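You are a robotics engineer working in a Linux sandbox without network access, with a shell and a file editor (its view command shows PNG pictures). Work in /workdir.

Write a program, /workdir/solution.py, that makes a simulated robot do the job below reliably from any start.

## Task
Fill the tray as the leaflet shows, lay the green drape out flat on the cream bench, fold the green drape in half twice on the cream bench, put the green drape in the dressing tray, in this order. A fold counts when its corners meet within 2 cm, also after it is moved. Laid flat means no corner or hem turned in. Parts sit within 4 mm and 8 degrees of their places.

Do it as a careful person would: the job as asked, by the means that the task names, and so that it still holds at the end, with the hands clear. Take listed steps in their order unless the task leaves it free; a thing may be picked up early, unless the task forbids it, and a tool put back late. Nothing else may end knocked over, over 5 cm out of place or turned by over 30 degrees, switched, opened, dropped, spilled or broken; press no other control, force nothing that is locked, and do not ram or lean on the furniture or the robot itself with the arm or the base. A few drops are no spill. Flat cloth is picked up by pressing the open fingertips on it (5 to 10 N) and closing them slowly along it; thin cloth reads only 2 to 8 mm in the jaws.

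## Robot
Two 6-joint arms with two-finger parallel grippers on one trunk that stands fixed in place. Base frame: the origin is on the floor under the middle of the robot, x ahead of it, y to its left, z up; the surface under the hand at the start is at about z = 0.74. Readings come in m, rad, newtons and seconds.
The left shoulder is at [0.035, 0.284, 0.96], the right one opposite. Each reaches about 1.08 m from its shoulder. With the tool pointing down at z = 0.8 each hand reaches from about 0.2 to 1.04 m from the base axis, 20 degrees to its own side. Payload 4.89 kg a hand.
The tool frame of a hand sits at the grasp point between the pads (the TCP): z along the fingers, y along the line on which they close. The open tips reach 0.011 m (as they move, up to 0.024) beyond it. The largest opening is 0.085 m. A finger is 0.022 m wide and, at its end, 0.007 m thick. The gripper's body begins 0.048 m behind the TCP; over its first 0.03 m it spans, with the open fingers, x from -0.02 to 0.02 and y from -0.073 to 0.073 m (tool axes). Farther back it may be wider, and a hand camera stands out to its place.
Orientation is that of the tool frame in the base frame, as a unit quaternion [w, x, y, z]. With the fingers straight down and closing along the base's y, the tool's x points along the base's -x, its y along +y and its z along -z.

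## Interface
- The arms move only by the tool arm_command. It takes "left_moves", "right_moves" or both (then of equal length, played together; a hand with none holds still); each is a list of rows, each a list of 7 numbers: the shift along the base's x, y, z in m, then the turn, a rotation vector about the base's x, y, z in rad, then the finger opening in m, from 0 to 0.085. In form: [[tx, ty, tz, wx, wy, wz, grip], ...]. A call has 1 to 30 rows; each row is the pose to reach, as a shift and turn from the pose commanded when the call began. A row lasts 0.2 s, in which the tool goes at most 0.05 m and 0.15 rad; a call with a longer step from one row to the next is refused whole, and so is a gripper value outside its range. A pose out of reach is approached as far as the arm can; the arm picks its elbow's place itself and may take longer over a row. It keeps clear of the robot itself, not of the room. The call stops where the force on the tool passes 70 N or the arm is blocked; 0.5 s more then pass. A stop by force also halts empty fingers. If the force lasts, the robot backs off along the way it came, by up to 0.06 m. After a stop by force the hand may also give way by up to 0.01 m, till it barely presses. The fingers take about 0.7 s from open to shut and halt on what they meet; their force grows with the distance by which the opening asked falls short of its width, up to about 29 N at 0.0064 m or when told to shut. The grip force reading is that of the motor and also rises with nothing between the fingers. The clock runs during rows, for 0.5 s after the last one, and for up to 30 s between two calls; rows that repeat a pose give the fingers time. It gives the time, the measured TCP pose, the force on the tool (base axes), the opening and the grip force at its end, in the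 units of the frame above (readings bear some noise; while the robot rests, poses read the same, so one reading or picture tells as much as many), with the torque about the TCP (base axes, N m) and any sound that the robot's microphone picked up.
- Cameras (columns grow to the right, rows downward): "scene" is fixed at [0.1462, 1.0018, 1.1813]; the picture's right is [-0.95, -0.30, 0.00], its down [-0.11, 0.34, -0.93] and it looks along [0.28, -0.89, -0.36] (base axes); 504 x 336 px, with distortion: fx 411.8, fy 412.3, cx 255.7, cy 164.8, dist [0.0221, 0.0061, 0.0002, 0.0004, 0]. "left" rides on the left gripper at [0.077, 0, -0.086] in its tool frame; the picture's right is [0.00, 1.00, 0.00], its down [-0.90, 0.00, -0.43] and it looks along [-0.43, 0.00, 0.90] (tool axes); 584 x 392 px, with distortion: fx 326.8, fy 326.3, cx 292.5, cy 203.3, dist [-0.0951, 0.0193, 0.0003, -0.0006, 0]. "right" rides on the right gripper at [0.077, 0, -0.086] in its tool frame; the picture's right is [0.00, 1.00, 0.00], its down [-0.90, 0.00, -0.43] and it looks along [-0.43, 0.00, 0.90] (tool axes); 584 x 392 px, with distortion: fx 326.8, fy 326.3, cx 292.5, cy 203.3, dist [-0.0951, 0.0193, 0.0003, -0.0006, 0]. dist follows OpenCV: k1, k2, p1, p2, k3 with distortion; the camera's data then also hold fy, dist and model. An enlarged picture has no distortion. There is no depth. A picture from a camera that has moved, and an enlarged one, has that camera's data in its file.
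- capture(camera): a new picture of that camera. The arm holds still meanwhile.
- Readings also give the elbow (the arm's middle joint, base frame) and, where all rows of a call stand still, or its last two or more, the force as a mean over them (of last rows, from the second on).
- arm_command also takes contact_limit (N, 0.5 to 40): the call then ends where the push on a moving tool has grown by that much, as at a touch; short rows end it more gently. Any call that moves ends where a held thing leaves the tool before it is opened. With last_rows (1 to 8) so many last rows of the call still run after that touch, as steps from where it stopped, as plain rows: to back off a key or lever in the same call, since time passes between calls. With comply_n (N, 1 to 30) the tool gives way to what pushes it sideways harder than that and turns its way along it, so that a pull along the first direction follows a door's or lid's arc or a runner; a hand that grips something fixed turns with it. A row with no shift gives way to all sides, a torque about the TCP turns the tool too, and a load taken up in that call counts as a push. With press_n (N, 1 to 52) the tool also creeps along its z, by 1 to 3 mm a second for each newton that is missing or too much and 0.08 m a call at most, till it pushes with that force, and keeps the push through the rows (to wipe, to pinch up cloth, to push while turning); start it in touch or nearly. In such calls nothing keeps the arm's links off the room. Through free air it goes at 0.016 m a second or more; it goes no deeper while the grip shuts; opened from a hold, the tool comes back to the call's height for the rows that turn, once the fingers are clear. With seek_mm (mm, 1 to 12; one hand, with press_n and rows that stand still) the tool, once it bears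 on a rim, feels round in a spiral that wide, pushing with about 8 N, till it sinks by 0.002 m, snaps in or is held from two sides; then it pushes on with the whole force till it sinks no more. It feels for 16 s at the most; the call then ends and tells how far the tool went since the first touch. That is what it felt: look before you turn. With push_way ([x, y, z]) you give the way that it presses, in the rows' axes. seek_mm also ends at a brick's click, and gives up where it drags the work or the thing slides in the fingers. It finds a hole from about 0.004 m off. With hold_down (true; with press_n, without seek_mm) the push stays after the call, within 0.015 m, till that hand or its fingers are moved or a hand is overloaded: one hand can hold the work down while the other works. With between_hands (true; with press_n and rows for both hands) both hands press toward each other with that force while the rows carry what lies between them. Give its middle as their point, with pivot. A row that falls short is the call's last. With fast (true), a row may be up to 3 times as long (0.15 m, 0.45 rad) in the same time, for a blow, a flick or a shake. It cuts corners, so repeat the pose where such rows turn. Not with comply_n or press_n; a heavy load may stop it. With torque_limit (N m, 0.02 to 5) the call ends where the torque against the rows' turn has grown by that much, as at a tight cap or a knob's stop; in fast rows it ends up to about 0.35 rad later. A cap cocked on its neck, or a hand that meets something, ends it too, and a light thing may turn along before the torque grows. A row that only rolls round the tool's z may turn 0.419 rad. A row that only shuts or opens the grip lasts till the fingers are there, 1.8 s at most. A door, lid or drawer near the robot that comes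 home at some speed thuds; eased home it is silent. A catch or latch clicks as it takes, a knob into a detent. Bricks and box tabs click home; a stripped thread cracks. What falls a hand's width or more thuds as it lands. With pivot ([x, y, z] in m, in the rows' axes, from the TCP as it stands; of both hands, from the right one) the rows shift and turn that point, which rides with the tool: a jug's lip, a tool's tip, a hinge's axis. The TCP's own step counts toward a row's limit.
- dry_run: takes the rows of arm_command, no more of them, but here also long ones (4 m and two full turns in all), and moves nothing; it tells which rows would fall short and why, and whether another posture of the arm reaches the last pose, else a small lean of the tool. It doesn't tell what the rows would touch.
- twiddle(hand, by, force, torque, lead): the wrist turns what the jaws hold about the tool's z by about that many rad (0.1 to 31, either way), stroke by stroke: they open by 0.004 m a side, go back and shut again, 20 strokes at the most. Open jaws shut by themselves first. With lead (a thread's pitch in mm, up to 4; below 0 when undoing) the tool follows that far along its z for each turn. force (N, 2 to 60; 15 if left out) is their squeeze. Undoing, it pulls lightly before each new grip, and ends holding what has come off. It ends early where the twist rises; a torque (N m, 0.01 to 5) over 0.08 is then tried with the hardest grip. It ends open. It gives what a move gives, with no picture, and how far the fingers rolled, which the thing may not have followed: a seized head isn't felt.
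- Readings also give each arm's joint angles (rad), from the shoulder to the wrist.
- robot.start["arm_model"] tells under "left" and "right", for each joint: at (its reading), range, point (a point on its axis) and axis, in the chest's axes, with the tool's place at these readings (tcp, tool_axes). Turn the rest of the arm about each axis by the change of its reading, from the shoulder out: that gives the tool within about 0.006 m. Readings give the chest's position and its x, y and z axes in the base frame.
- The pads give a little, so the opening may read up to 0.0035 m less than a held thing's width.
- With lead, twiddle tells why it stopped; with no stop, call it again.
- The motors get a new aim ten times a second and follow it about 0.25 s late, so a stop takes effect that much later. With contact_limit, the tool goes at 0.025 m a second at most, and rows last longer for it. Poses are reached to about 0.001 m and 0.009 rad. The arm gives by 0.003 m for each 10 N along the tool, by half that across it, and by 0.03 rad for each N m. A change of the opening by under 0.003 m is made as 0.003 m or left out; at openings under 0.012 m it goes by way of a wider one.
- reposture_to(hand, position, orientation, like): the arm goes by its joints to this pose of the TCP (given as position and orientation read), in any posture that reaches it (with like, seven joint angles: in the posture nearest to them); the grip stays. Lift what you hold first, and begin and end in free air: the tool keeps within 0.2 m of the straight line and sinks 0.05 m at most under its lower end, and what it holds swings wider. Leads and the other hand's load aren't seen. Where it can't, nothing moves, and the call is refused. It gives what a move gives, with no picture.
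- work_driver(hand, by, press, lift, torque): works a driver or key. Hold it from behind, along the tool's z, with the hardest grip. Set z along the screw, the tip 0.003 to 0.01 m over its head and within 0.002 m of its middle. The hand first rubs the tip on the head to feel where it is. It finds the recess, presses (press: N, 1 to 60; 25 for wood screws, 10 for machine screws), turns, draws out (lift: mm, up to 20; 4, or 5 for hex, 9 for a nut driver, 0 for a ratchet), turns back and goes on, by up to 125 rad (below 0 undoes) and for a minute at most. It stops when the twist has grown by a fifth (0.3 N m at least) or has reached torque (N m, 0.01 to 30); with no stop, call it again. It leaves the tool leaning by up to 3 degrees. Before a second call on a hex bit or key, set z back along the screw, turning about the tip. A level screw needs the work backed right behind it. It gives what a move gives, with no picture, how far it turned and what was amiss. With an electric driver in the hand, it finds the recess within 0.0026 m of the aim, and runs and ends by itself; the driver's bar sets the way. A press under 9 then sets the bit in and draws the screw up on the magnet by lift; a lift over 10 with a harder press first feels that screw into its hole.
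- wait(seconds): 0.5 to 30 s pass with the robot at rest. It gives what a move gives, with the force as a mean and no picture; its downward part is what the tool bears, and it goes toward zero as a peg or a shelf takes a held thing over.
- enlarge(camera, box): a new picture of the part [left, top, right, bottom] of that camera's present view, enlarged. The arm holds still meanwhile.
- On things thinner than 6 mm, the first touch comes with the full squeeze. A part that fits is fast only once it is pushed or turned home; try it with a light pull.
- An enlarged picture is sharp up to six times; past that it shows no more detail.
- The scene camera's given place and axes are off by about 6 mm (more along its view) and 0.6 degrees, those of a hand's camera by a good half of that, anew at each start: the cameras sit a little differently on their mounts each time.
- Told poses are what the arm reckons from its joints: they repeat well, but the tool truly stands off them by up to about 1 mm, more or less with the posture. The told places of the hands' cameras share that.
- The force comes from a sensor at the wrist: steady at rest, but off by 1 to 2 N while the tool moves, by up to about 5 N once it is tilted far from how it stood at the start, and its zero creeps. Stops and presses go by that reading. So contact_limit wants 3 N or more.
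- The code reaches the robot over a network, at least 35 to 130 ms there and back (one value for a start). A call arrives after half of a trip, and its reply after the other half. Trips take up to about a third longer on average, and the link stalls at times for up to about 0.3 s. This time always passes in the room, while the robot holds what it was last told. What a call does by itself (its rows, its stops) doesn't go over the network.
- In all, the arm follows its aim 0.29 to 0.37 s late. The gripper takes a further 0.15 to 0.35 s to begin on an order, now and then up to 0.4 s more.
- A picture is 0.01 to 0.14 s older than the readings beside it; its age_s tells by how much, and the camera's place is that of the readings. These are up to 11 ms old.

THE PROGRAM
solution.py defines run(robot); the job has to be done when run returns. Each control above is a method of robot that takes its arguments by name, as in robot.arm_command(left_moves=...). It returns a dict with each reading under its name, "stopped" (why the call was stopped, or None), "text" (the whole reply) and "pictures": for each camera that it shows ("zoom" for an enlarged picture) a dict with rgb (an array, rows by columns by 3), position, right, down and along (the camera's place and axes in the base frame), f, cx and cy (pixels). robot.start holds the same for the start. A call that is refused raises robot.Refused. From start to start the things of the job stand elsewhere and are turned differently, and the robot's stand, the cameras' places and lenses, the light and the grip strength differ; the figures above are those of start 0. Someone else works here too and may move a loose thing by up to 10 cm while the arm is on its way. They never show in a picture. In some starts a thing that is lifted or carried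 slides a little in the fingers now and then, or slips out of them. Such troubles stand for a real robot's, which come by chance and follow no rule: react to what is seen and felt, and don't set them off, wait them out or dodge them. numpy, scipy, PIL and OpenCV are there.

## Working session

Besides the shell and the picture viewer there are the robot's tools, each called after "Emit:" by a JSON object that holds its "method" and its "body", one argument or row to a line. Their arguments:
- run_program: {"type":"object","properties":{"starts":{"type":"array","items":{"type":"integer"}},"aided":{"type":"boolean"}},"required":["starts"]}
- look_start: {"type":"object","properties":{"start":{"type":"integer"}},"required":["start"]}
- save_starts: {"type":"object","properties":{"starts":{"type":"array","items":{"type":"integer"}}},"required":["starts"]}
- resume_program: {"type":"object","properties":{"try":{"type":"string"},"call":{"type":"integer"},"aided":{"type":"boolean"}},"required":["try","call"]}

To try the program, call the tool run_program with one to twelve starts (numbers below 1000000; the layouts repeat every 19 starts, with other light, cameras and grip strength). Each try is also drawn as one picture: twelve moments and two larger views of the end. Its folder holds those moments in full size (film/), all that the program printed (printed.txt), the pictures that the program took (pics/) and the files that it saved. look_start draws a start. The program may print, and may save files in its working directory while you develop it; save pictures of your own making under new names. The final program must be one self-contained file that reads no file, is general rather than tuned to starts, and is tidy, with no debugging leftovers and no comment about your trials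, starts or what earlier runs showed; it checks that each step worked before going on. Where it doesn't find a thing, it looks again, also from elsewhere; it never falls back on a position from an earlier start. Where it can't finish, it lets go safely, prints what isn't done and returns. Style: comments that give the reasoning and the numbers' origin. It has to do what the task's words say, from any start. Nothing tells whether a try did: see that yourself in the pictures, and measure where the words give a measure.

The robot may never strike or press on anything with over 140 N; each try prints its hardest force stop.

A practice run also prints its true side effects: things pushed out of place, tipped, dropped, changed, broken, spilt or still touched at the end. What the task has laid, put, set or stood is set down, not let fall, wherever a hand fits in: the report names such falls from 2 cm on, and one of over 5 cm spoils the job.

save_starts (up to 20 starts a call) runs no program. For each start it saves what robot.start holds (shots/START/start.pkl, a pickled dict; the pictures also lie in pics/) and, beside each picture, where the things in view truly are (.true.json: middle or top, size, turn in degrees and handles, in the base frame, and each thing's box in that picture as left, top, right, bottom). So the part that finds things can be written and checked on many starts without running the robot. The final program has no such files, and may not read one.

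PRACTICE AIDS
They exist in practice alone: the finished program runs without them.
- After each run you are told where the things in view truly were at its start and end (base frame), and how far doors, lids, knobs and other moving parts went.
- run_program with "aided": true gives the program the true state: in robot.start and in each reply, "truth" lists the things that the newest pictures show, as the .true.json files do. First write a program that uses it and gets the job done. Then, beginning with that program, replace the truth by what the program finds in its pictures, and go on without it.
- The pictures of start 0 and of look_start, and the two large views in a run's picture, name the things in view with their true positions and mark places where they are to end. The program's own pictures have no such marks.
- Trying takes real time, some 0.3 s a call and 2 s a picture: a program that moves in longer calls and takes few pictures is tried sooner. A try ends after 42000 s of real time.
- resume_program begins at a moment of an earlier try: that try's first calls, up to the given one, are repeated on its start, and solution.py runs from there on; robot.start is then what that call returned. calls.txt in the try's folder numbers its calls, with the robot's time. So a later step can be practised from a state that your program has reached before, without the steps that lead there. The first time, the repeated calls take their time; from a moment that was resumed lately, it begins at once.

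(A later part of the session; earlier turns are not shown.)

```bash
cd /workdir; cat dev/probe.py dev/track.py dev/batchE.py; cat dev/t42.py dev/t43.py
```

```text
# ================= dev probe (not part of the final program)
import time as _time
_T0=_time.time(); _TR={}
def _truth(name): return [t for t in _TR.get('last',[]) if name in t['name']]
def _safe(f,*a,**k):
    try: f(*a,**k)
    except Exception as e: log('probe error',repr(e))
def _wrap(cls,name,after=None,before=None):
    f=getattr(cls,name)
    def g(self,*a,**k):
        if before: _safe(before,self,*a,**k)
        r=f(self,*a,**k)
        if after: _safe(after,self,r,*a,**k)
        return r
    setattr(cls,name,g)
class _Spy:
    def __init__(s,r): s._r=r; s.n=0; s.start=r.start; s.Refused=r.Refused; _TR['last']=r.start.get('truth',[]); _TR['spy']=s; s.t=0
    def __getattr__(s,k):
        f=getattr(s._r,k)
        def g(**a):
            o=f(**a); s.n+=1; s.t=o.get('time',s.t)
            if k=='capture' and 'truth' in o: _TR['last']=o['truth']
            if k=='arm_command' and o['stopped'] and 'as much as' not in o['stopped']: log('STOP',o['stopped'][:110],o['left_grip_width'],o['right_grip_width'])
            if k=='arm_command' and 'out of reach' in o['text']: log('SHORT',[l[:230] for l in o['text'].split('\n') if 'out of reach' in l])
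            if k=='arm_command' and 'press_n' in a: _TR.setdefault('press',[]).append([(h[0],round(o[h+'_ft_force'][2],1),round(o[h+'_position'][2]*1000-740,1),round(o[h+'_grip_width']*1000,1)) for h in HANDS if h+'_moves' in a])
            if k=='dry_run' and 'short' in o['text']: log('dry',o['text'][:130])
            return o
        return g
def log(*a):
    with open('log.txt','a') as f: _print('[%d %.0fs]'%(_TR['spy'].n,_TR['spy'].t),*a,file=f)
_print=print
def print(*a): log('>>',*a)
_run=run
def run(robot):
    try: _run(_Spy(robot))
    except Exception as e:
        import traceback; log(traceback.format_exc()); _print('CRASH',repr(e)[:100])
    finally: log('END t',_TR['spy'].t,'real',int(_time.time()-_T0))
mm=lambda v:np.round(np.array(v,float)*1000,1).tolist()
def _near(name,xy):
    T=_truth(name.split()[1 if 'pot' in name else 0]); return min(T,key=lambda t:distance(t['centre'][:2],xy)) if T else None
def _a(s,r): log('tray',s.tray.middle.round(4),round(s.tray.yaw,2),'front',round(s.front,3),'mount',np.degrees(s.eyes['right'].mount[:3]).round(2),mm(s.eyes['right'].mount[3:]))
_wrap(Bench,'get_bearings',_a)
def _a(s,r,part,*a):
    p=np.array(s.arms.state['right_position']); t=_near(part.name,p[:2]); log('picked',part.name,'err',t and mm(p[:2]-t['centre'][:2]),s.arms.width('right'),'yaw',s.arms.aim['right'][3].round())
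_wrap(Filler,'pick',_a)
_wrap(Filler,'lower',lambda s,r,z:log('lowered',mm(r)))
_fa=find_alike
def find_alike(*a):
    r=_fa(*a); _TR['alike']=r; return r
def _a(s,r,part):
    hole=s.bench.tray.at(part.hole); t=_near(part.name,hole)
    log('seated',part.name,r,[(round(float(m),2),int(1000*distance(xy,hole)),h) for m,xy,h in _TR['alike'][:3]],t and (mm(t['centre'][:2]-hole),t['centre'][2],t['tilt']))
_wrap(Filler,'is_seated',_a)
def _a(s,r,part,xy):
    t=_near(part.name,xy); log('inspect',part.name,mm(xy),r and (mm(r[0]),r[1]),[(round(float(m),2),int(1000*distance(q,xy)),h) for m,q,h in _TR['alike'][:3]],t and (mm(t['centre']),t['tilt']))
_wrap(Filler,'inspect',_a)
_wrap(Filler,'stand_up',lambda s,r,*a:log('stood up'))
def _dr():
    t=_truth('green drape'); return t[0] if t else None
def _pairs(c):
    c=np.array(c); D=sorted(distance(c[i],c[j]) for i in range(4) for j in range(i)); return [int(d*1000) for d in D]
def _a(s,o):
    d=_dr(); _TR['n']=_TR.get('n',0)+1; f=s.bench.front; y=s.bench.tray.middle[1]
    im=o.patch.rgb[:,:,::-1].astype(np.uint8).copy()
    if s.stage in ('kite','open','misfolded'):
        for pr in s.pairs(o)[:1]:
            for i,col in zip(pr,((0,255,255),(255,255,0))): cv2.circle(im,tuple(int(v) for v in o.patch.index(o.at(i))[::-1]),9,col,2)
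    import pickle,gzip; pickle.dump(dict(rgb=(o.patch.rgb*cv2.dilate(is_green(o.patch).astype(np.uint8),np.ones((31,31)))[...,None]+(1-cv2.dilate(is_green(o.patch).astype(np.uint8),np.ones((31,31))))[...,None]*np.median(o.patch.rgb[o.patch.seen&~is_green(o.patch)],0)).astype(np.uint8),seen=o.patch.seen,low=o.patch.low,tint=s.bench.eyes['left'].bench_tint,front=f,tray=s.bench.tray.middle,truth=d),gzip.open('top%02d.pkl'%_TR['n'],'wb',1))
    im=cv2.resize(im[30:600,(0 if o.middle[1]<y+.2 else 390):][::-1,::-1][:,-730:],None,fx=.5,fy=.5,interpolation=cv2.INTER_AREA)
    y0=y-.25+(0 if o.middle[1]<y+.2 else .39)+.73
    if d:
        for k,c in enumerate(d['own_corners']):
            q=(int((y0-c[1])*500),int((f+.52-c[0])*500)); cv2.circle(im,q,1,(0,0,255),-1); cv2.putText(im,str(k),(q[0]+3,q[1]-3),0,0.4,(0,0,255))
    cv2.imwrite('top%02d_%d.png'%(_TR['n'],_TR['spy'].n),im)
    log('VIEW',_TR['n'],s.stage,'area %.2f'%(o.openness),'sides',[int(v*1000) for v in o.sides()],'flaw',int(o.flaw()*1000),'shear',round(o.shear()*1000,1),d and ('open',d['lies_open'],'dist',_pairs(d['own_corners'])))
_wrap(Draper,'view',_a)
_wrap(Draper,'learn_left_camera',lambda s,r:log('left mount',np.degrees(s.bench.eyes['left'].mount[:3]).round(2),mm(s.bench.eyes['left'].mount[3:])))
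def _b(s,hands,low=None):
    log('pinch',s.stage,{h:(mm(s.arms.width(h)),int(s.arms.aim[h][YAW]),s.arms.aim[h][TILT].round().tolist()) for h in hands}); log('   press',_TR.pop('press',None))
_wrap(Draper,'check_grip',None,_b)
_wrap(Bench,'__init__',lambda s,r,robot:_TR.update(aided='truth' in robot.start))

_wrap(Draper,'clearance',lambda s,r,f:log('clearance',mm(r),_dr() and mm(min(c[2] for c in _dr()['own_corners'])-BENCH)))
def _a(s,r,t,*a):
    if not r: log('  not possible',{h:(None if q is None else q[:6].round(2).tolist()) for h,q in t.items()})
_wrap(Draper,'possible',_a)



# ---- dev: follow the true corners through folds and packing; keep the close-ups
import pickle as _pk
def _corners(s,tag):
    if not _TR.get('aided'): return
    for h in HANDS:
        _TR['last']=[]; s.bench.eyes[h].look()
        if _dr(): break
    else:
        s.arms.robot.capture(camera='scene')
    d=_dr(); log('TRACK',tag,d and d['own_corners'],[mm(s.arms.width(h)) for h in HANDS],[at_tips(s.arms.aim[h])[:3].round(4).tolist() for h in HANDS])
def _mode(name):
    f=getattr(Draper,name)
    def g(s,*a,**k):
        _TR['mode']=name
        try: return f(s,*a,**k)
        finally: _TR['mode']=None
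    setattr(Draper,name,g)
for _n in ('fold_across','fold_along','pack'): _mode(_n)
_on=lambda:_TR.get('mode')
_wrap(Draper,'hang',lambda s,r,*a:_on() and _corners(s,_on()+' hung'))
_ci=CloseUp.__init__
def _c2(s,picture,xy,half,z):
    _TR.setdefault('cu',[]).append(dict(shot=picture.shot,xy=xy,half=half,z=z,mount=picture.eye.mount,tint=picture.eye.bench_tint))
    _ci(s,picture,xy,half,z); _TR['cu'][-1].update(steps=s.steps,tip=s.tip(250),slope=s.slope)
CloseUp.__init__=_c2
def _keep(name):
    f=getattr(Draper,name)
    def g(s,o):
        _TR['cu']=[]; d=_dr(); r=None
        try:
            r=f(s,o); return r
        finally:
            c=d and np.array(d['own_corners'])
            _pk.dump(dict(stage=s.stage,views=_TR['cu'],truth=d,result=r,tips=o.tips()),open('%s%02d.pkl'%(name,_TR['n']),'wb'))
            if name=='curl': log('CURL',r and mm(r),'true',d and mm(c[distance(c[:,:2],o.tips()[3]).argmin(),2]-BENCH))
            else: log('GAP',r and mm(r),'true',d and (mm(max(distance(a,b) for a in c for b in c)),mm(np.ptp(c,axis=0))))
    setattr(Draper,name,g)
_keep('curl'); _keep('mismatch')


ROUNDS=26
def _a(s,r,robot):
    _TR['force']=[['halved'],['quartered'],['halved'],['quartered'],[]][int(np.random.default_rng(int(abs(robot.start['right_position'][0])*1e5)).integers(5))]
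_wrap(Bench,'__init__',_a)
_neat=Draper.is_neat
def _n(s,o):
    r=_neat(s,o)
    if r and s.stage in _TR['force'] and s.can_mend(o):
        log('>> FORCED'); return False
    return r
Draper.is_neat=_n
_wrap(Draper,'mend',lambda s,r,o:(_TR.update(force=[]),log('>> mended')))
import glob,re,pickle,numpy as np,sys,os
import gzip
ld=lambda f:pickle.load((gzip.open if open(f,'rb').read(2)==b'\x1f\x8b' else open)(f,'rb'))
for d in sorted([d for p in sys.argv[1].split(',') for d in glob.glob(f'/workdir/runs/{p}')]):
    L=open(d+'/log.txt').read().split('\n'); last=None; rd=None; order=None
    for l in L:
        m=re.search(r'VIEW (\d+) (\w+)',l)
        if m:
            f=f'{d}/mismatch{int(m[1]):02d}.pkl'; g=f'{d}/top{int(m[1]):02d}.pkl'
            t=ld(f if os.path.exists(f) else g)['truth'] if os.path.exists(f) or os.path.exists(g) else None
            if not t: continue
            oc=np.array(t['own_corners'])*1000
            if m[2]=='open':   # near-left, far-left, far-right, near-right
                c=oc[:,:2]-oc[:,:2].mean(0); order=[int(np.argmax(c@w)) for w in ((-1,1),(1,1),(1,-1),(-1,-1))]
            if m[2] in('quartered','packed') and order:
                r=(oc[order]-oc[order[3]]); D=max(np.linalg.norm(a-b) for a in oc for b in oc)
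                s='x%s y%s z%s D%.0f'%(*[str(r[:3,k].round().astype(int).tolist()).replace(' ','') for k in range(3)],D)
                if m[2]=='packed' or '-a' in sys.argv: print(d[-3:],m[1],m[2][0],(last or '').ljust(44),rd,'->',s)
                last=s
            if m[2]=='halved': last=None
        elif re.search(r'\] pinch',l): rd=','.join(re.findall(r"': \(([\d.-]+)",l))
import glob,re,pickle,numpy as np,sys,os,gzip
ld=lambda f:pickle.load((gzip.open if open(f,'rb').read(2)==b'\x1f\x8b' else open)(f,'rb'))
for d in sorted([d for p in sys.argv[1].split(',') for d in glob.glob(f'/workdir/runs/{p}')]):
    L=open(d+'/log.txt').read().split('\n'); order=None; hung=None; last=None; miss=0
    for l in L:
        m=re.search(r'TRACK (\w+) hung (\[\[.*?\]\]) \[(.*?)\] (\[\[.*\]\])',l)
        if m:
            oc=np.array(eval(m[2]))*1000; H=np.array(eval(m[4]))*1000
            if m[1]=='fold_across':
                pass
            if m[1]=='pack' and order: hung='drop%s dx%s'%((H[1,2]-oc[order,2]).round().astype(int).tolist(),(oc[order,0]-H[1,0]).round().astype(int).tolist())
            if m[1]=='fold_along' and order: f2=(H[1,2]-oc[order,2]).round().astype(int).tolist()
        m=re.search(r'VIEW (\d+) (\w+)',l)
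        if m:
            f=f'{d}/mismatch{int(m[1]):02d}.pkl'; g=f'{d}/top{int(m[1]):02d}.pkl'
            t=ld(f if os.path.exists(f) else g)['truth'] if os.path.exists(f) or os.path.exists(g) else None
            if m[2]=='open': order=None
            if not t: continue
            oc=np.array(t['own_corners'])*1000
            if m[2]=='open':
                c=oc[:,:2]-oc[:,:2].mean(0); order=[int(np.argmax(c@w)) for w in ((-1,1),(1,1),(1,-1),(-1,-1))]
            if m[2]=='quartered' and not order: order=list(np.argsort(-oc[:,2]))
            if m[2] in('quartered','packed') and order:
                r=(oc[order]-oc[order[3]])[:3,0].round().astype(int).tolist()
                if m[2]=='packed': print(d[14:17],d[-3:],m[1],str(last).ljust(16),rd.ljust(9),str(hung).ljust(52),r,'z',(oc[order,2]-744).round().astype(int).tolist())
                last=r
        elif re.search(r'\] pinch',l): rd=','.join(re.findall(r"': \(([\d.-]+)",l))
```

```bash
cd /workdir; python3 dev/t42.py '068*' '070*' '071*' 2>&1 | cut -c1-230 | head -80; python3 dev/t43.py '068*' '070*' '071*' 2>&1 | cut -c1-230 | head -80
```

```text
163 12 p x[-4,-6,-7] y[-2,0,4] z[4,1,0] D8            7.5,8.5 -> x[-4,-7,-7] y[5,7,2] z[4,2,0] D10
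170 25 p x[-2,-9,-8] y[-6,0,7] z[7,4,3] D15           7.3,5.3 -> x[-7,-10,-7] y[16,16,6] z[5,2,6] D19
177 10 p x[-11,-10,-8] y[-4,-4,2] z[11,3,1] D16       7.3,5.9 -> x[0,-4,-3] y[-11,-7,-2] z[9,3,1] D14
178 12 p x[-125,-127,-126] y[-23,-20,-26] z[2,1,0] D129 10.8,5.1 -> x[8,-13,-12] y[-22,-2,-9] z[0,2,1] D29
178 28 p x[-5,-6,-6] y[1,3,7] z[4,1,0] D9             4.0,7.2 -> x[2,-5,-4] y[-1,5,4] z[5,2,1] D10
068 163 12 [-4, -6, -7]     7.5,8.5   drop[176, 182, 184, 180] dx[-2, 2, 11, 12]           [-4, -7, -7] z [5, 3, 1, 1]
068 170 25 [-2, -9, -8]     7.3,5.3   drop[180, 182, 186, 182] dx[-9, 10, 9, 11]           [-7, -10, -7] z [6, 3, 7, 1]
068 177 10 [-11, -10, -8]   7.3,5.9   drop[174, 181, 182, 177] dx[-4, 5, 6, 25]            [0, -4, -3] z [10, 4, 2, 1]
068 178 12 [-125, -127, -126] 10.8,5.1  drop[160, 186, 188, 177] dx[2, -1, 4, 8]             [8, -13, -12] z [1, 3, 2, 1]
068 178 28 [-5, -6, -6]     4.0,7.2   drop[169, 184, 184, 183] dx[6, 10, 20, 22]           [2, -5, -4] z [6, 3, 2, 1]
```

```bash
cd /workdir; python3 dev/t42.py '06[3-9]*,070*,071*' 2>&1 | cut -c1-150 | head -70; python3 dev/t43.py '068*,070*,071*' 2>&1 | cut -c1-170 | head -80
```

```text
148 9 p x[3,-4,-4] y[-2,-1,5] z[19,3,1] D21          8.6,4.0 -> x[6,-10,-9] y[6,12,10] z[18,2,1] D23
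150 12 p x[2,-3,-3] y[-9,-3,4] z[7,3,2] D15           4.7,6.6 -> x[9,-5,-3] y[-7,1,0] z[8,3,2] D17
151 9 p x[-15,-15,-16] y[3,10,10] z[6,5,0] D19       8.5,4.0 -> x[-3,-18,-17] y[-6,12,10] z[4,4,0] D23
152 11 p x[3,-5,-6] y[-3,1,4] z[8,4,2] D13            8.1,7.3 -> x[9,-1,-3] y[0,2,1] z[6,2,1] D13
154 12 p x[-1,-5,-3] y[-6,-2,4] z[5,1,1] D11          8.3,12.8 -> x[6,-32,-32] y[7,115,126] z[3,0,0] D130
154 22 p x[-3,-9,-10] y[-4,-2,6] z[10,5,2] D15        7.1,7.7 -> x[9,-6,-6] y[-2,2,3] z[9,2,0] D18
156 11 p x[-4,-9,-8] y[-4,2,6] z[4,1,0] D11           7.9,6.9 -> x[1,-5,-5] y[-5,1,2] z[5,2,1] D10
158 10 p x[-11,-13,-11] y[4,3,5] z[7,4,2] D14         11.2,6.4 -> x[-3,-8,-9] y[4,5,4] z[5,3,0] D10
159 18 p x[-85,-97,-98] y[-2,-2,-3] z[19,3,0] D98     12.0,7.2 -> x[6,-11,-8] y[2,3,-3] z[19,3,2] D23
163 12 p x[-4,-6,-7] y[-2,0,4] z[4,1,0] D8            7.5,8.5 -> x[-4,-7,-7] y[5,7,2] z[4,2,0] D10
170 25 p x[-2,-9,-8] y[-6,0,7] z[7,4,3] D15           7.3,5.3 -> x[-7,-10,-7] y[16,16,6] z[5,2,6] D19
177 10 p x[-11,-10,-8] y[-4,-4,2] z[11,3,1] D16       7.3,5.9 -> x[0,-4,-3] y[-11,-7,-2] z[9,3,1] D14
178 12 p x[-125,-127,-126] y[-23,-20,-26] z[2,1,0] D129 10.8,5.1 -> x[8,-13,-12] y[-22,-2,-9] z[0,2,1] D29
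178 28 p x[-5,-6,-6] y[1,3,7] z[4,1,0] D9             4.0,7.2 -> x[2,-5,-4] y[-1,5,4] z[5,2,1] D10
Traceback (most recent call last):
  File "/workdir/dev/t42.py", line 5, in <module>
    L=open(d+'/log.txt').read().split('\n'); last=None; rd=None; order=None
      ~~~~^^^^^^^^^^^^^^
FileNotFoundError: [Errno 2] No such file or directory: '/workdir/runs/069_start6/log.txt'
068 163 12 [-4, -6, -7]     7.5,8.5   drop[176, 182, 184, 180] dx[-2, 2, 11, 12]           [-4, -7, -7] z [5, 3, 1, 1]
068 170 25 [-2, -9, -8]     7.3,5.3   drop[180, 182, 186, 182] dx[-9, 10, 9, 11]           [-7, -10, -7] z [6, 3, 7, 1]
068 177 10 [-11, -10, -8]   7.3,5.9   drop[174, 181, 182, 177] dx[-4, 5, 6, 25]            [0, -4, -3] z [10, 4, 2, 1]
068 178 12 [-125, -127, -126] 10.8,5.1  drop[160, 186, 188, 177] dx[2, -1, 4, 8]             [8, -13, -12] z [1, 3, 2, 1]
068 178 28 [-5, -6, -6]     4.0,7.2   drop[169, 184, 184, 183] dx[6, 10, 20, 22]           [2, -5, -4] z [6, 3, 2, 1]
070 181 16 [-14, -15, -16]  3.9,4.5   drop[165, 167, 182, 180] dx[-1, 6, 8, 10]            [3, 4, -6] z [7, 5, 2, 1]
070 182 29 [-3, -10, -9]    4.8,10.0  drop[177, 185, 186, 180] dx[0, 4, 2, 13]             [-3, -9, -7] z [3, 1, 2, 1]
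070 184 24 [-11, -10, -2]   8.7,6.5   drop[166, 172, 172, 174] dx[-5, -3, 6, 9]            [-1, -2, -1] z [5, 4, 2, 1]
070 185 15 [-4, -10, -7]    7.2,7.6   drop[166, 185, 185, 181] dx[4, 8, 10, 12]            [3, -8, -6] z [9, 3, 1, 1]
070 185 23 [-4, -8, -5]     7.2,7.6   drop[177, 185, 181, 182] dx[-5, -3, -1, 26]          [-1, -4, 9] z [16, 13, 10, 1]
070 188 13 [2, 1, 9]        8.4,6.8   drop[180, 183, 182, 186] dx[2, 6, 8, 8]              [-1, -1, 5] z [5, 3, 1, 1]
070 190 18 [-10, -11, -11]  11.2,4.7  drop[167, 175, 178, 178] dx[-1, 1, 12, 20]           [2, -1, -3] z [6, 4, 3, 1]
070 192 11 [2, 0, 14]       8.8,8.5   drop[177, 186, 182, 187] dx[-11, -4, 6, 1]           [3, 0, 7] z [5, 3, 1, 1]
070 196 26 [-6, -11, -8]    9.2,6.8   drop[169, 175, 178, 179] dx[-6, 5, 6, 12]            [1, -4, -2] z [7, 3, 2, 1]
070 197 16 [4, 0, 6]        4.1,6.4   drop[164, 185, 186, 183] dx[-10, 2, 8, -4]           [13, 0, 3] z [9, 2, 1, 2]
070 197 28 [-2, -7, -5]     8.4,7.1   drop[162, 182, 184, 183] dx[-10, -5, -3, 7]          [10, -6, -7] z [12, 9, 7, 4]
071 198 19 [-3, -9, -8]     5.1,8.7   drop[164, 184, 185, 184] dx[-14, -8, 10, 12]         [11, -4, -5] z [10, 3, 1, 1]
071 199 9 [-11, -17, -18]  6.5,6.0   drop[165, 185, 186, 175] dx[-8, -6, 8, 7]            [2, -14, -12] z [6, 2, 1, 1]
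071 199 22 [-3, -10, -8]    5.2,7.5   drop[166, 184, 183, 178] dx[-11, -7, 5, 14]          [5, -8, -6] z [9, 3, 1, 1]
071 204 15 [1, -4, -3]      10.1,6.6  drop[163, 168, 167, 166] dx[-10, -6, -4, 12]         [-7, -9, -4] z [6, 4, 2, 1]
071 204 27 [4, -7, -5]      3.8,4.6   drop[145, 163, 165, 166] dx[6, 10, 18, 25]           [13, -2, -2] z [4, 4, 3, 1]
071 205 16 [-1, -8, -8]     11.7,6.3  drop[146, 164, 167, 170] dx[-6, 0, 11, 12]           [14, -2, -2] z [8, 5, 2, 1]
071 206 25 [-3, -8, -7]     6.4,7.6   drop[170, 188, 186, 182] dx[-1, 0, 10, 19]           [6, -8, -5] z [8, 5, 2, 1]
071 208 22 [-2, -3, -3]     11.0,6.1  drop[163, 179, 182, 181] dx[-16, -19, 7, 9]          [10, -5, -4] z [7, 7, 2, 1]
071 212 15 [2, -4, -2]      7.1,4.4   drop[149, 166, 167, 164] dx[-10, -9, -5, 4]          [9, -8, -3] z [8, 5, 7, 2]
071 214 12 [-1, -9, -8]     4.8,6.7   drop[164, 184, 185, 185] dx[0, 3, 8, 9]              [10, -3, -3] z [6, 3, 2, 1]
071 214 24 [-3, -7, -8]     6.3,7.1   drop[166, 184, 186, 182] dx[-7, -1, 4, 4]            [8, -6, -5] z [7, 2, 1, 1]
```

```bash
cd /workdir; cat dev/xb.sh dev/xs.sh; echo ----; cat dev/x_scoop.py; echo ----; cat dev/x_pack.py; echo ----; cat dev/skip.py; echo
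```

```text
#!/bin/bash
# xb.sh "dict(...)" entry : experiment build with dev/x_50.py in place of src/50_drape.py
cd /workdir; (cat src/[1-4]*.py; echo "P=$1"; cat dev/x_50.py src/90_run.py dev/probe.py dev/track.py ${2:-dev/x_fold2.py}) > solution.py; python3 -c "import ast;ast.parse(open('solution.py').read())"
#!/bin/bash
cd /workdir; (cat src/*.py; echo "P=$1"; cat dev/probe.py ${2:-dev/x_steps.py}) > solution.py; python3 -c "import ast;ast.parse(open('solution.py').read())"
----


def _snap(d,tag):
    S=_TR.setdefault('snap',[]); a=d.arms; ims=[]
    for h in HANDS:
        ims.append(cv2.resize(a.robot.enlarge(camera=h,box=[292-105,160,292+105,300])['pictures']['zoom']['rgb'][:,:,::-1],(360,240),interpolation=cv2.INTER_AREA)[::-1,::-1])
    txt='%s %s'%(tag,[mm(a.width(h)) for h in HANDS]); log('STEP',txt,'tips',[round(1000*(at_tips(a.aim[h])[2]-BENCH),1) for h in HANDS],_cs(d))
    im=np.vstack(ims).astype(float); im=np.clip(im*110/max(np.percentile(im[...,1],50),1),0,255).astype(np.uint8).copy(); cv2.putText(im,txt,(3,14),0,.42,(0,0,255)); S.append(im)
    T=S+[S[0]*0]*(-len(S)%5); cv2.imwrite('steps.png',np.vstack([np.hstack(T[i:i+5]) for i in range(0,len(T),5)]))
def _cs(d):
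    for h in HANDS:
        _TR['last']=[]; d.bench.eyes[h].look()
        if _dr(): break
    else: return None
    c=np.array(_dr()['own_corners'])
    if 'order' not in _TR:
        o=np.argsort(-c[:,1]); _TR['order']=sorted(o[:2],key=lambda i:-c[i,2])+sorted(o[2:],key=lambda i:-c[i,2])
    return dict(zip(('T1','B1','T2','B2'),np.round((c[_TR['order']]-[0,0,BENCH])*1000).astype(int).tolist())),'D',int(1000*max(distance(p,q) for p in c for q in c))
def _run(robot):
    bench = Bench(robot)
    bench.tray=Tray(np.array([0.7252,-0.2243]),-0.71); bench.front=front=0.449
    bench.eyes['left'].mount=np.r_[np.radians([-0.12,-0.17,-0.03]),np.array([2.0,-1.3,-0.3])/1000]
    d = Draper(bench); d.stage='halved'; a=d.arms; aim=a.aim; d.still_there=lambda *k:True
    log('STEP',P); outline=d.view(); log('STEP start',_cs(d))
    near, far = outline.box()[:2]; along=unit(far-near); outward=turned(along,-90)
    ends={'left':(near+P.get('il',.016)*along,heading(along),4),'right':(far-P.get('ir',.018)*along,heading(along)+180,4)}
    ends={h:(outline.at(outline.nearest(xy)),yaw,pitch) for h,(xy,yaw,pitch) in ends.items()}
    roll=lambda w,lower:np.degrees(np.arcsin(lower/(max(w,.016)+.007)))
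    for st in P['steps'].split():
        k,v=st[0],[float(x)/1000 for x in st[1:].rstrip('!').split(',') if x]
        if k=='d':
            w,lower=v[0],.0025; depth=dict(left=v[2],right=v[-1])
            d.touch_down(outline,{h:by_tips(pose(xy+(w/2-depth[h])*outward,BENCH+.002,yaw,pitch*toward(yaw)-roll(w,lower)*outward)) for h,(xy,yaw,pitch) in ends.items()},w,v[1]*1000)
        if k=='c':
            legs=np.reshape(v,(-1,3)); prof=[]; w0,l0=w,lower
            for w1,n,l1 in legs: prof+=list(np.linspace((w,lower),(w1,l1),int(n*1000+.5)+1)[1:]); w,lower=w1,l1
            paths={}
            for h in HANDS:
                s=aim[h]; side=-np.sign(attitude(s).apply([0,1,0])[:2]@outward); paths[h]=[]
                for wi,li in prof+prof[-1:]:
                    p=changed(s,s[:2]-outward*(w0-max(wi,.006))/2,grip=wi)
                    paths[h].append(tilted_about(p,(roll(w0,l0)-roll(wi,li))*outward,[0,side*(wi/2+.003),TIP]))
            a.move(paths,**d.press)
        if k=='s': a.grip(HANDS,0)
        if k=='u': a.move({h:[changed(aim[h],aim[h][:2]+outward*(v[2] if len(v)>2 else 0),rise=v[0])] for h in HANDS},step=v[1])
        if k=='o': a.grip(HANDS,v[0],rows=int(v[1]*1000))
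        if k=='x' and min(a.width(h) for h in HANDS)<v[0]: return log('STEP gave up')
        if k=='h':
            for h in HANDS: aim[h][GRIP]=0
            hung=d.hang(d.lane()[0],SIDE)
        if k=='p': d.follow(hung,[(front-.025,0,BENCH+.2),(front+.03,0,BENCH+.17),(front+.2,0,BENCH+.17),(front+v[0],0,BENCH+v[1])] if P.get('high') else [(front-.025,0,BENCH+.06),(front+.04,0,BENCH+.04),(front+.385,0,BENCH+.04)])
        if k=='l': d.follow(hung,[(front+.34,0,BENCH+.1),(front+.23,0,BENCH+.17),(front+.17,0,BENCH+.15),(front+.07,0,BENCH+.05),(front+v[0],0,BENCH+.014)])
        if k=='r': d.release(HANDS)
        if k=='v': d.stage='quartered'; d.view()
        if st.endswith('!'): _snap(d,st[:-1])
        elif k in 'hplr': log('STEP',k,[mm(a.width(h)) for h in HANDS],_cs(d))
----


_c0=_corners
def _corners(s,tag):
    _c0(s,tag)
    if tag[5:] in ('shut','hung','laid','free'): s.bench.eyes['right'].look()
def _run(robot):
    bench = Bench(robot)
    bench.tray=Tray(np.array([0.7252,-0.2243]),-0.71); bench.front=0.449
    bench.eyes['right'].mount=np.r_[np.radians([0.06,-0.25,-0.47]),np.array([3.4,-1.5,-11.0])/1000]
    bench.eyes['left'].mount=np.r_[np.radians([-0.12,-0.17,-0.03]),np.array([2.0,-1.3,-0.3])/1000]
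    bench.eyes['right'].learn_cast(bench.eyes['right'].look_from((0.5,-0.33),1.3))
    d = Draper(bench); d.stage='quartered'
    log('PARAM',P)
    d.pack(d.view()); _corners(d,'pack free')
----

# dev entry for resumed tries: skip the filling
def _run(robot):
    bench = Bench(robot)
    bench.park('left'); bench.find_tray(); bench.front = find_front(bench.survey(), bench.tray.middle[1])
    draper = Draper(bench)
    draper.work()

--
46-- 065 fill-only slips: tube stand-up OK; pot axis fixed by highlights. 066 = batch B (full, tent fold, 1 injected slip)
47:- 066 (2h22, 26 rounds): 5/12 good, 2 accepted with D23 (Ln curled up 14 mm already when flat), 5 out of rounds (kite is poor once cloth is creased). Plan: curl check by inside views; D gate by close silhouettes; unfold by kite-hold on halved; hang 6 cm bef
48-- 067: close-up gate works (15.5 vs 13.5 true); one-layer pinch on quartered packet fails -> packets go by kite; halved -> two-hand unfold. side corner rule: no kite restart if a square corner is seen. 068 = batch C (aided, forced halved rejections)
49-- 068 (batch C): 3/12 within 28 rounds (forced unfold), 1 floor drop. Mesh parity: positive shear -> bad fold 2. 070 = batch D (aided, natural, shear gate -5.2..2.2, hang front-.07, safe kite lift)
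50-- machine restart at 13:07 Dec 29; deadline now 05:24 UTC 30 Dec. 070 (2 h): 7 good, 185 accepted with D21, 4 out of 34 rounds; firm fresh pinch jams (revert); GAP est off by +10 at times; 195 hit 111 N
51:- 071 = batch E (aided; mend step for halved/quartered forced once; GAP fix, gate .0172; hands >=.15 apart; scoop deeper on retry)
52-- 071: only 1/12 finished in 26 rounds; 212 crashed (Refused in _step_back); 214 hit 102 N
```

```bash
cd /workdir; for d in runs/06[3-8]_* runs/070_* runs/071_*; do [ -f $d/log.txt ] && grep -H -m1 'VIEW [0-9]* quartered' $d/log.txt | cut -c1-150; done; ls runs | head -100 | tr '\n' ' '
```

```text
runs/066_start148/log.txt:[400 674s] VIEW 8 quartered area 0.25 sides [197, 189, 198, 199] flaw 7 shear 4.8 ('open', 0.26, 'dist', [5, 6, 6, 17, 19, 2
runs/066_start150/log.txt:[296 532s] VIEW 10 quartered area 0.25 sides [196, 188, 198, 203] flaw 9 shear 3.8 ('open', 0.26, 'dist', [5, 5, 7, 8, 10, 1
runs/066_start151/log.txt:[279 517s] VIEW 8 quartered area 0.25 sides [196, 191, 198, 199] flaw 3 shear 0.8 ('open', 0.26, 'dist', [5, 7, 9, 16, 18, 1
runs/066_start152/log.txt:[269 483s] VIEW 10 quartered area 0.26 sides [198, 192, 201, 202] flaw 8 shear 5.7 ('open', 0.26, 'dist', [3, 6, 7, 9, 9, 12
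runs/066_start154/log.txt:[313 640s] VIEW 11 quartered area 0.25 sides [194, 188, 196, 197] flaw 6 shear 3.0 ('open', 0.26, 'dist', [5, 5, 6, 6, 7, 10
runs/066_start155/log.txt:[363 743s] VIEW 14 quartered area 0.25 sides [202, 190, 197, 195] flaw 11 shear 0.1 ('open', 0.26, 'dist', [8, 9, 13, 13, 13
runs/066_start156/log.txt:[341 662s] VIEW 10 quartered area 0.26 sides [199, 193, 199, 199] flaw 5 shear 3.8 ('open', 0.26, 'dist', [4, 6, 8, 9, 10, 1
runs/066_start158/log.txt:[319 592s] VIEW 9 quartered area 0.25 sides [195, 186, 197, 194] flaw 4 shear 4.2 ('open', 0.25, 'dist', [3, 3, 5, 12, 13, 1
runs/066_start159/log.txt:[452 910s] VIEW 17 quartered area 0.24 sides [190, 190, 194, 194] flaw 8 shear 2.5 ('open', 0.25, 'dist', [3, 20, 23, 87, 97
runs/067_start89/log.txt:[7 595s] VIEW 1 quartered area 0.25 sides [196, 190, 198, 194] flaw 3 shear 4.6 ('open', 0.26, 'dist', [2, 5, 7, 10, 11, 13])
runs/068_start160/log.txt:[461 847s] VIEW 16 quartered area 0.25 sides [197, 192, 197, 196] flaw 4 shear 3.2 ('open', 0.26, 'dist', [2, 3, 5, 18, 20, 
runs/068_start161/log.txt:[373 720s] VIEW 14 quartered area 0.25 sides [200, 191, 197, 197] flaw 6 shear 3.3 ('open', 0.26, 'dist', [9, 10, 12, 15, 22
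runs/068_start163/log.txt:[327 612s] VIEW 11 quartered area 0.25 sides [193, 192, 197, 195] flaw 4 shear 5.1 ('open', 0.26, 'dist', [4, 4, 6, 6, 7, 8]
runs/068_start170/log.txt:[614 1109s] VIEW 23 quartered area 0.25 sides [197, 188, 198, 202] flaw 8 shear 2.8 ('open', 0.26, 'dist', [8, 10, 10, 10, 1
runs/068_start174/log.txt:[427 851s] VIEW 16 quartered area 0.25 sides [197, 187, 197, 206] flaw 8 shear 4.5 ('open', 0.27, 'dist', [7, 10, 10, 28, 28
runs/068_start177/log.txt:[253 498s] VIEW 9 quartered area 0.26 sides [196, 193, 201, 200] flaw 6 shear 4.3 ('open', 0.26, 'dist', [6, 8, 8, 11, 12, 1
runs/068_start178/log.txt:[340 614s] VIEW 11 quartered area 0.25 sides [200, 187, 195, 198] flaw 5 shear 2.2 ('open', 0.25, 'dist', [3, 3, 6, 127, 128
runs/070_start181/log.txt:[409 830s] VIEW 15 quartered area 0.24 sides [194, 188, 194, 194] flaw 4 shear 5.2 ('open', 0.25, 'dist', [3, 4, 7, 15, 16, 
runs/070_start182/log.txt:[364 663s] VIEW 12 quartered area 0.25 sides [199, 188, 196, 200] flaw 14 shear 1.0 ('open', 0.25, 'dist', [9, 9, 11, 14, 14
runs/070_start184/log.txt:[287 548s] VIEW 11 quartered area 0.25 sides [196, 185, 199, 199] flaw 7 shear 4.9 ('open', 0.25, 'dist', [2, 4, 6, 16, 16, 
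runs/070_start185/log.txt:[415 840s] VIEW 14 quartered area 0.26 sides [200, 191, 199, 202] flaw 7 shear 1.6 ('open', 0.26, 'dist', [8, 8, 8, 9, 10, 1
runs/070_start186/log.txt:[528 1017s] VIEW 20 quartered area 0.25 sides [194, 189, 197, 198] flaw 7 shear 4.3 ('open', 0.26, 'dist', [6, 7, 8, 8, 11, 
runs/070_start188/log.txt:[300 610s] VIEW 11 quartered area 0.25 sides [198, 192, 197, 199] flaw 4 shear 4.6 ('open', 0.26, 'dist', [2, 6, 8, 8, 9, 9]
runs/070_start190/log.txt:[495 861s] VIEW 17 quartered area 0.25 sides [195, 190, 199, 196] flaw 3 shear 4.4 ('open', 0.26, 'dist', [3, 4, 6, 11, 11, 
runs/070_start192/log.txt:[290 597s] VIEW 10 quartered area 0.25 sides [198, 193, 196, 195] flaw 3 shear 4.2 ('open', 0.26, 'dist', [4, 4, 8, 13, 14, 
runs/070_start194/log.txt:[647 1214s] VIEW 23 quartered area 0.25 sides [196, 190, 200, 201] flaw 6 shear 4.5 ('open', 0.26, 'dist', [2, 5, 6, 7, 7, 8
runs/070_start196/log.txt:[669 1266s] VIEW 25 quartered area 0.26 sides [197, 191, 199, 203] flaw 10 shear 0.6 ('open', 0.26, 'dist', [6, 8, 8, 8, 10,
runs/070_start197/log.txt:[402 766s] VIEW 15 quartered area 0.26 sides [197, 191, 198, 203] flaw 9 shear 3.9 ('open', 0.26, 'dist', [7, 7, 9, 9, 10, 1
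runs/071_start198/log.txt:[303 591s] VIEW 10 quartered area 0.25 sides [197, 191, 197, 197] flaw 4 shear 3.9 ('open', 0.26, 'dist', [4, 4, 7, 15, 17, 
runs/071_start199/log.txt:[244 453s] VIEW 8 quartered area 0.26 sides [201, 190, 197, 202] flaw 8 shear 2.6 ('open', 0.27, 'dist', [5, 11, 13, 16, 17,
runs/071_start202/log.txt:[303 577s] VIEW 10 quartered area 0.26 sides [198, 193, 198, 199] flaw 6 shear 5.8 ('open', 0.26, 'dist', [4, 5, 6, 11, 15, 
runs/071_start204/log.txt:[364 713s] VIEW 12 quartered area 0.25 sides [199, 191, 197, 196] flaw 5 shear 3.5 ('open', 0.26, 'dist', [3, 5, 7, 11, 13, 
runs/071_start205/log.txt:[359 703s] VIEW 13 quartered area 0.25 sides [195, 189, 196, 200] flaw 8 shear 3.8 ('open', 0.26, 'dist', [7, 7, 7, 8, 9, 13
runs/071_start206/log.txt:[435 824s] VIEW 15 quartered area 0.26 sides [200, 189, 201, 203] flaw 10 shear 0.2 ('open', 0.26, 'dist', [9, 11, 13, 18, 1
runs/071_start208/log.txt:[553 1110s] VIEW 20 quartered area 0.25 sides [196, 192, 196, 195] flaw 6 shear 3.2 ('open', 0.26, 'dist', [4, 7, 7, 13, 15,
runs/071_start210/log.txt:[292 588s] VIEW 10 quartered area 0.25 sides [203, 187, 196, 198] flaw 9 shear 6.4 ('open', 0.26, 'dist', [8, 10, 16, 17, 20
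runs/071_start212/log.txt:[307 626s] VIEW 10 quartered area 0.26 sides [200, 192, 198, 198] flaw 3 shear 4.3 ('open', 0.26, 'dist', [3, 7, 10, 10, 12,
runs/071_start214/log.txt:[261 525s] VIEW 10 quartered area 0.25 sides [198, 190, 198, 201] flaw 11 shear 4.8 ('open', 0.26, 'dist', [7, 7, 8, 9, 10, 
003_start0 004_start0 005_start7 005_start8 006_start8 007_start8 008_start10 008_start4 008_start8 008_start9 009_start10 009_start15 009_start4 009_start8 009_start9 010_start10 010_start15 010_start4 010_start8 011_start10 011_start4 011_start8 011_start9 012_start8 013_start8 014_start8 015_start8 016_start8 017_start8 018_start8 019_start8 020_start8 021_start8 022_start8 023_start8 024_start8 025_start19 025_start20 025_start21 025_start22 025_start24 025_start25 025_start26 025_start30 025_start31 025_start32 025_start33 025_start34 026_start7 027_start7 028_start7 029_start38 029_start39 029_start40 029_start41 029_start42 029_start43 029_start44 029_start46 030_start47 030_start48 030_start49 030_start50 030_start53 030_start57 030_start59 030_start60 030_start63 030_start64 031_start65 031_start66 031_start67 031_start68 031_start69 031_start70 031_start72 031_start81 031_start82 031_start83 032_start100 032_start101 032_start102 032_start84 032_start87 032_start89 032_start91 032_start95 032_start96 032_start97 033_start89 034_start89 035_start89 036_start89 037_start89 038_start89 039_start89 040_start89 041_start89 042_start89 043_start89 
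```

```bash
cd /workdir; ls runs | tr '\n' ' ' | cut -c1400-2600; echo; grep -H 'PARAM\|TRACK pack' runs/04[5-9]*/log.txt runs/050*/log.txt 2>/dev/null | cut -c1-260 | head -40
```

```text
1_start129 052_start89 053_start89 054_start89 055_start89 056_start89 057_start89 058_start89 059_start89 060_start89 061_start89 062_start89 063_start89 064_start130 064_start131 064_start132 064_start133 064_start134 064_start135 064_start136 064_start137 065_start138 065_start140 065_start141 065_start142 065_start144 065_start147 066_start148 066_start149 066_start150 066_start151 066_start152 066_start153 066_start154 066_start155 066_start156 066_start157 066_start158 066_start159 067_start89 068_start160 068_start161 068_start163 068_start164 068_start166 068_start168 068_start170 068_start172 068_start174 068_start176 068_start177 068_start178 069_start6 070_start181 070_start182 070_start184 070_start185 070_start186 070_start188 070_start190 070_start192 070_start194 070_start195 070_start196 070_start197 071_start198 071_start199 071_start201 071_start202 071_start204 071_start205 071_start206 071_start208 071_start210 071_start212 071_start214 071_start216 

runs/045_start89/log.txt:[2 534s] PARAM {'aim': -0.003, 'op': 0.072, 'f': 10}
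runs/045_start89/log.txt:[19 563s] PARAM lift [[3.6, 3.6], [3.6, 3.6]]
runs/046_start89/log.txt:[2 534s] PARAM {'aim': 0.0055, 'op': 0.072, 'f': 10}
runs/046_start89/log.txt:[19 560s] PARAM lift [[3.6, 11.2], [3.2, 11.2]]
runs/047_start89/log.txt:[2 534s] PARAM {'aim': -0.003, 'op': 0.038, 'w1': 0.016, 'op2': 0.049, 'f': 10}
runs/047_start89/log.txt:[26 567s] PARAM lift [[4.4, 6.4], [4.4, 4.8]]
runs/048_start89/log.txt:[2 534s] PARAM {'aim': 0.0055, 'op': 0.038, 'w1': 0.016, 'op2': 0.049, 'f': 10, 'up': 0.007, 'pack': 1}
runs/048_start89/log.txt:[26 570s] PARAM lift [[4.0, 4.0], [4.0, 4.0]]
runs/048_start89/log.txt:[58 612s] TRACK pack down [[0.501, 0.051, 0.743], [0.502, 0.049, 0.744], [0.512, 0.047, 0.741], [0.502, 0.056, 0.741]] [50.8, 50.4] [[0.6975, 0.2038, 0.7392], [0.6918, 0.0661, 0.7406]]
runs/048_start89/log.txt:[61 621s] TRACK pack shut [[0.497, 0.053, 0.742], [0.503, 0.05, 0.747], [0.508, 0.049, 0.741], [0.498, 0.058, 0.741]] [7.2, 7.2] [[0.6759, 0.2028, 0.7451], [0.6704, 0.067, 0.7449]]
runs/048_start89/log.txt:[63 625s] TRACK pack hung [[0.56, -0.251, 0.787], [0.557, -0.26, 0.805], [0.574, -0.257, 0.793], [0.562, -0.252, 0.788]] [4.8, 4.4] [[0.5697, -0.0956, 0.9709], [0.5701, -0.2327, 0.9715]]
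runs/048_start89/log.txt:[65 631s] TRACK pack laid [[0.618, -0.246, 0.746], [0.632, -0.254, 0.752], [0.628, -0.253, 0.745], [0.621, -0.248, 0.745]] [4.8, 4.4] [[0.7959, -0.0963, 0.758], [0.7959, -0.2323, 0.758]]
runs/048_start89/log.txt:[68 635s] TRACK pack free [[0.618, -0.246, 0.746], [0.631, -0.254, 0.752], [0.628, -0.253, 0.745], [0.621, -0.248, 0.745]] [60.0, 60.4] [[0.7966, -0.0968, 0.8278], [0.7959, -0.2323, 0.828]]
runs/049_start89/log.txt:[2 586s] PARAM {'pf': 14, 'lift': 0.006, 'noclose': 1}
runs/049_start89/log.txt:[14 602s] TRACK pack down [[0.501, 0.051, 0.743], [0.502, 0.05, 0.745], [0.512, 0.048, 0.741], [0.502, 0.056, 0.741]] [51.2, 52.0] [[0.6988, 0.2026, 0.7388], [0.6922, 0.0661, 0.7398]]
runs/049_start89/log.txt:[17 607s] TRACK pack shut [[0.505, 0.047, 0.743], [0.507, 0.045, 0.746], [0.517, 0.043, 0.741], [0.506, 0.052, 0.741]] [7.2, 4.4] [[0.6771, 0.2023, 0.747], [0.67, 0.0683, 0.7457]]
runs/049_start89/log.txt:[20 631s] TRACK pack laid [[0.495, 0.049, 0.743], [0.497, 0.049, 0.747], [0.507, 0.046, 0.741], [0.496, 0.054, 0.741]] [52.8, 52.4] [[0.6766, 0.2037, 0.736], [0.6696, 0.0672, 0.7374]]
runs/050_start89/log.txt:[2 586s] PARAM {'pf': 14, 'lift': 0.006, 'noclose': 1}
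runs/050_start89/log.txt:[14 602s] TRACK pack down [[0.501, 0.051, 0.743], [0.502, 0.05, 0.745], [0.512, 0.048, 0.741], [0.502, 0.056, 0.741]] [51.2, 52.0] [[0.6989, 0.2028, 0.7387], [0.6927, 0.0659, 0.7397]]
runs/050_start89/log.txt:[17 612s] TRACK pack shut [[0.504, 0.048, 0.742], [0.506, 0.046, 0.746], [0.516, 0.044, 0.741], [0.505, 0.053, 0.741]] [6.8, 7.2] [[0.6761, 0.2025, 0.7457], [0.6713, 0.0671, 0.7461]]
runs/050_start89/log.txt:[20 616s] TRACK pack hung [[0.566, -0.253, 0.79], [0.561, -0.258, 0.799], [0.576, -0.251, 0.787], [0.568, -0.253, 0.786]] [4.4, 5.2] [[0.5693, -0.0957, 0.9691], [0.5688, -0.2324, 0.9676]]
runs/050_start89/log.txt:[23 620s] TRACK pack laid [[0.629, -0.256, 0.748], [0.633, -0.258, 0.751], [0.631, -0.255, 0.745], [0.629, -0.255, 0.746]] [4.4, 5.6] [[0.7959, -0.0965, 0.758], [0.7959, -0.2321, 0.758]]
runs/050_start89/log.txt:[27 624s] TRACK pack free [[0.628, -0.256, 0.748], [0.633, -0.258, 0.751], [0.631, -0.255, 0.745], [0.628, -0.255, 0.746]] [60.4, 60.4] [[0.7959, -0.0965, 0.828], [0.7959, -0.2321, 0.828]]
```

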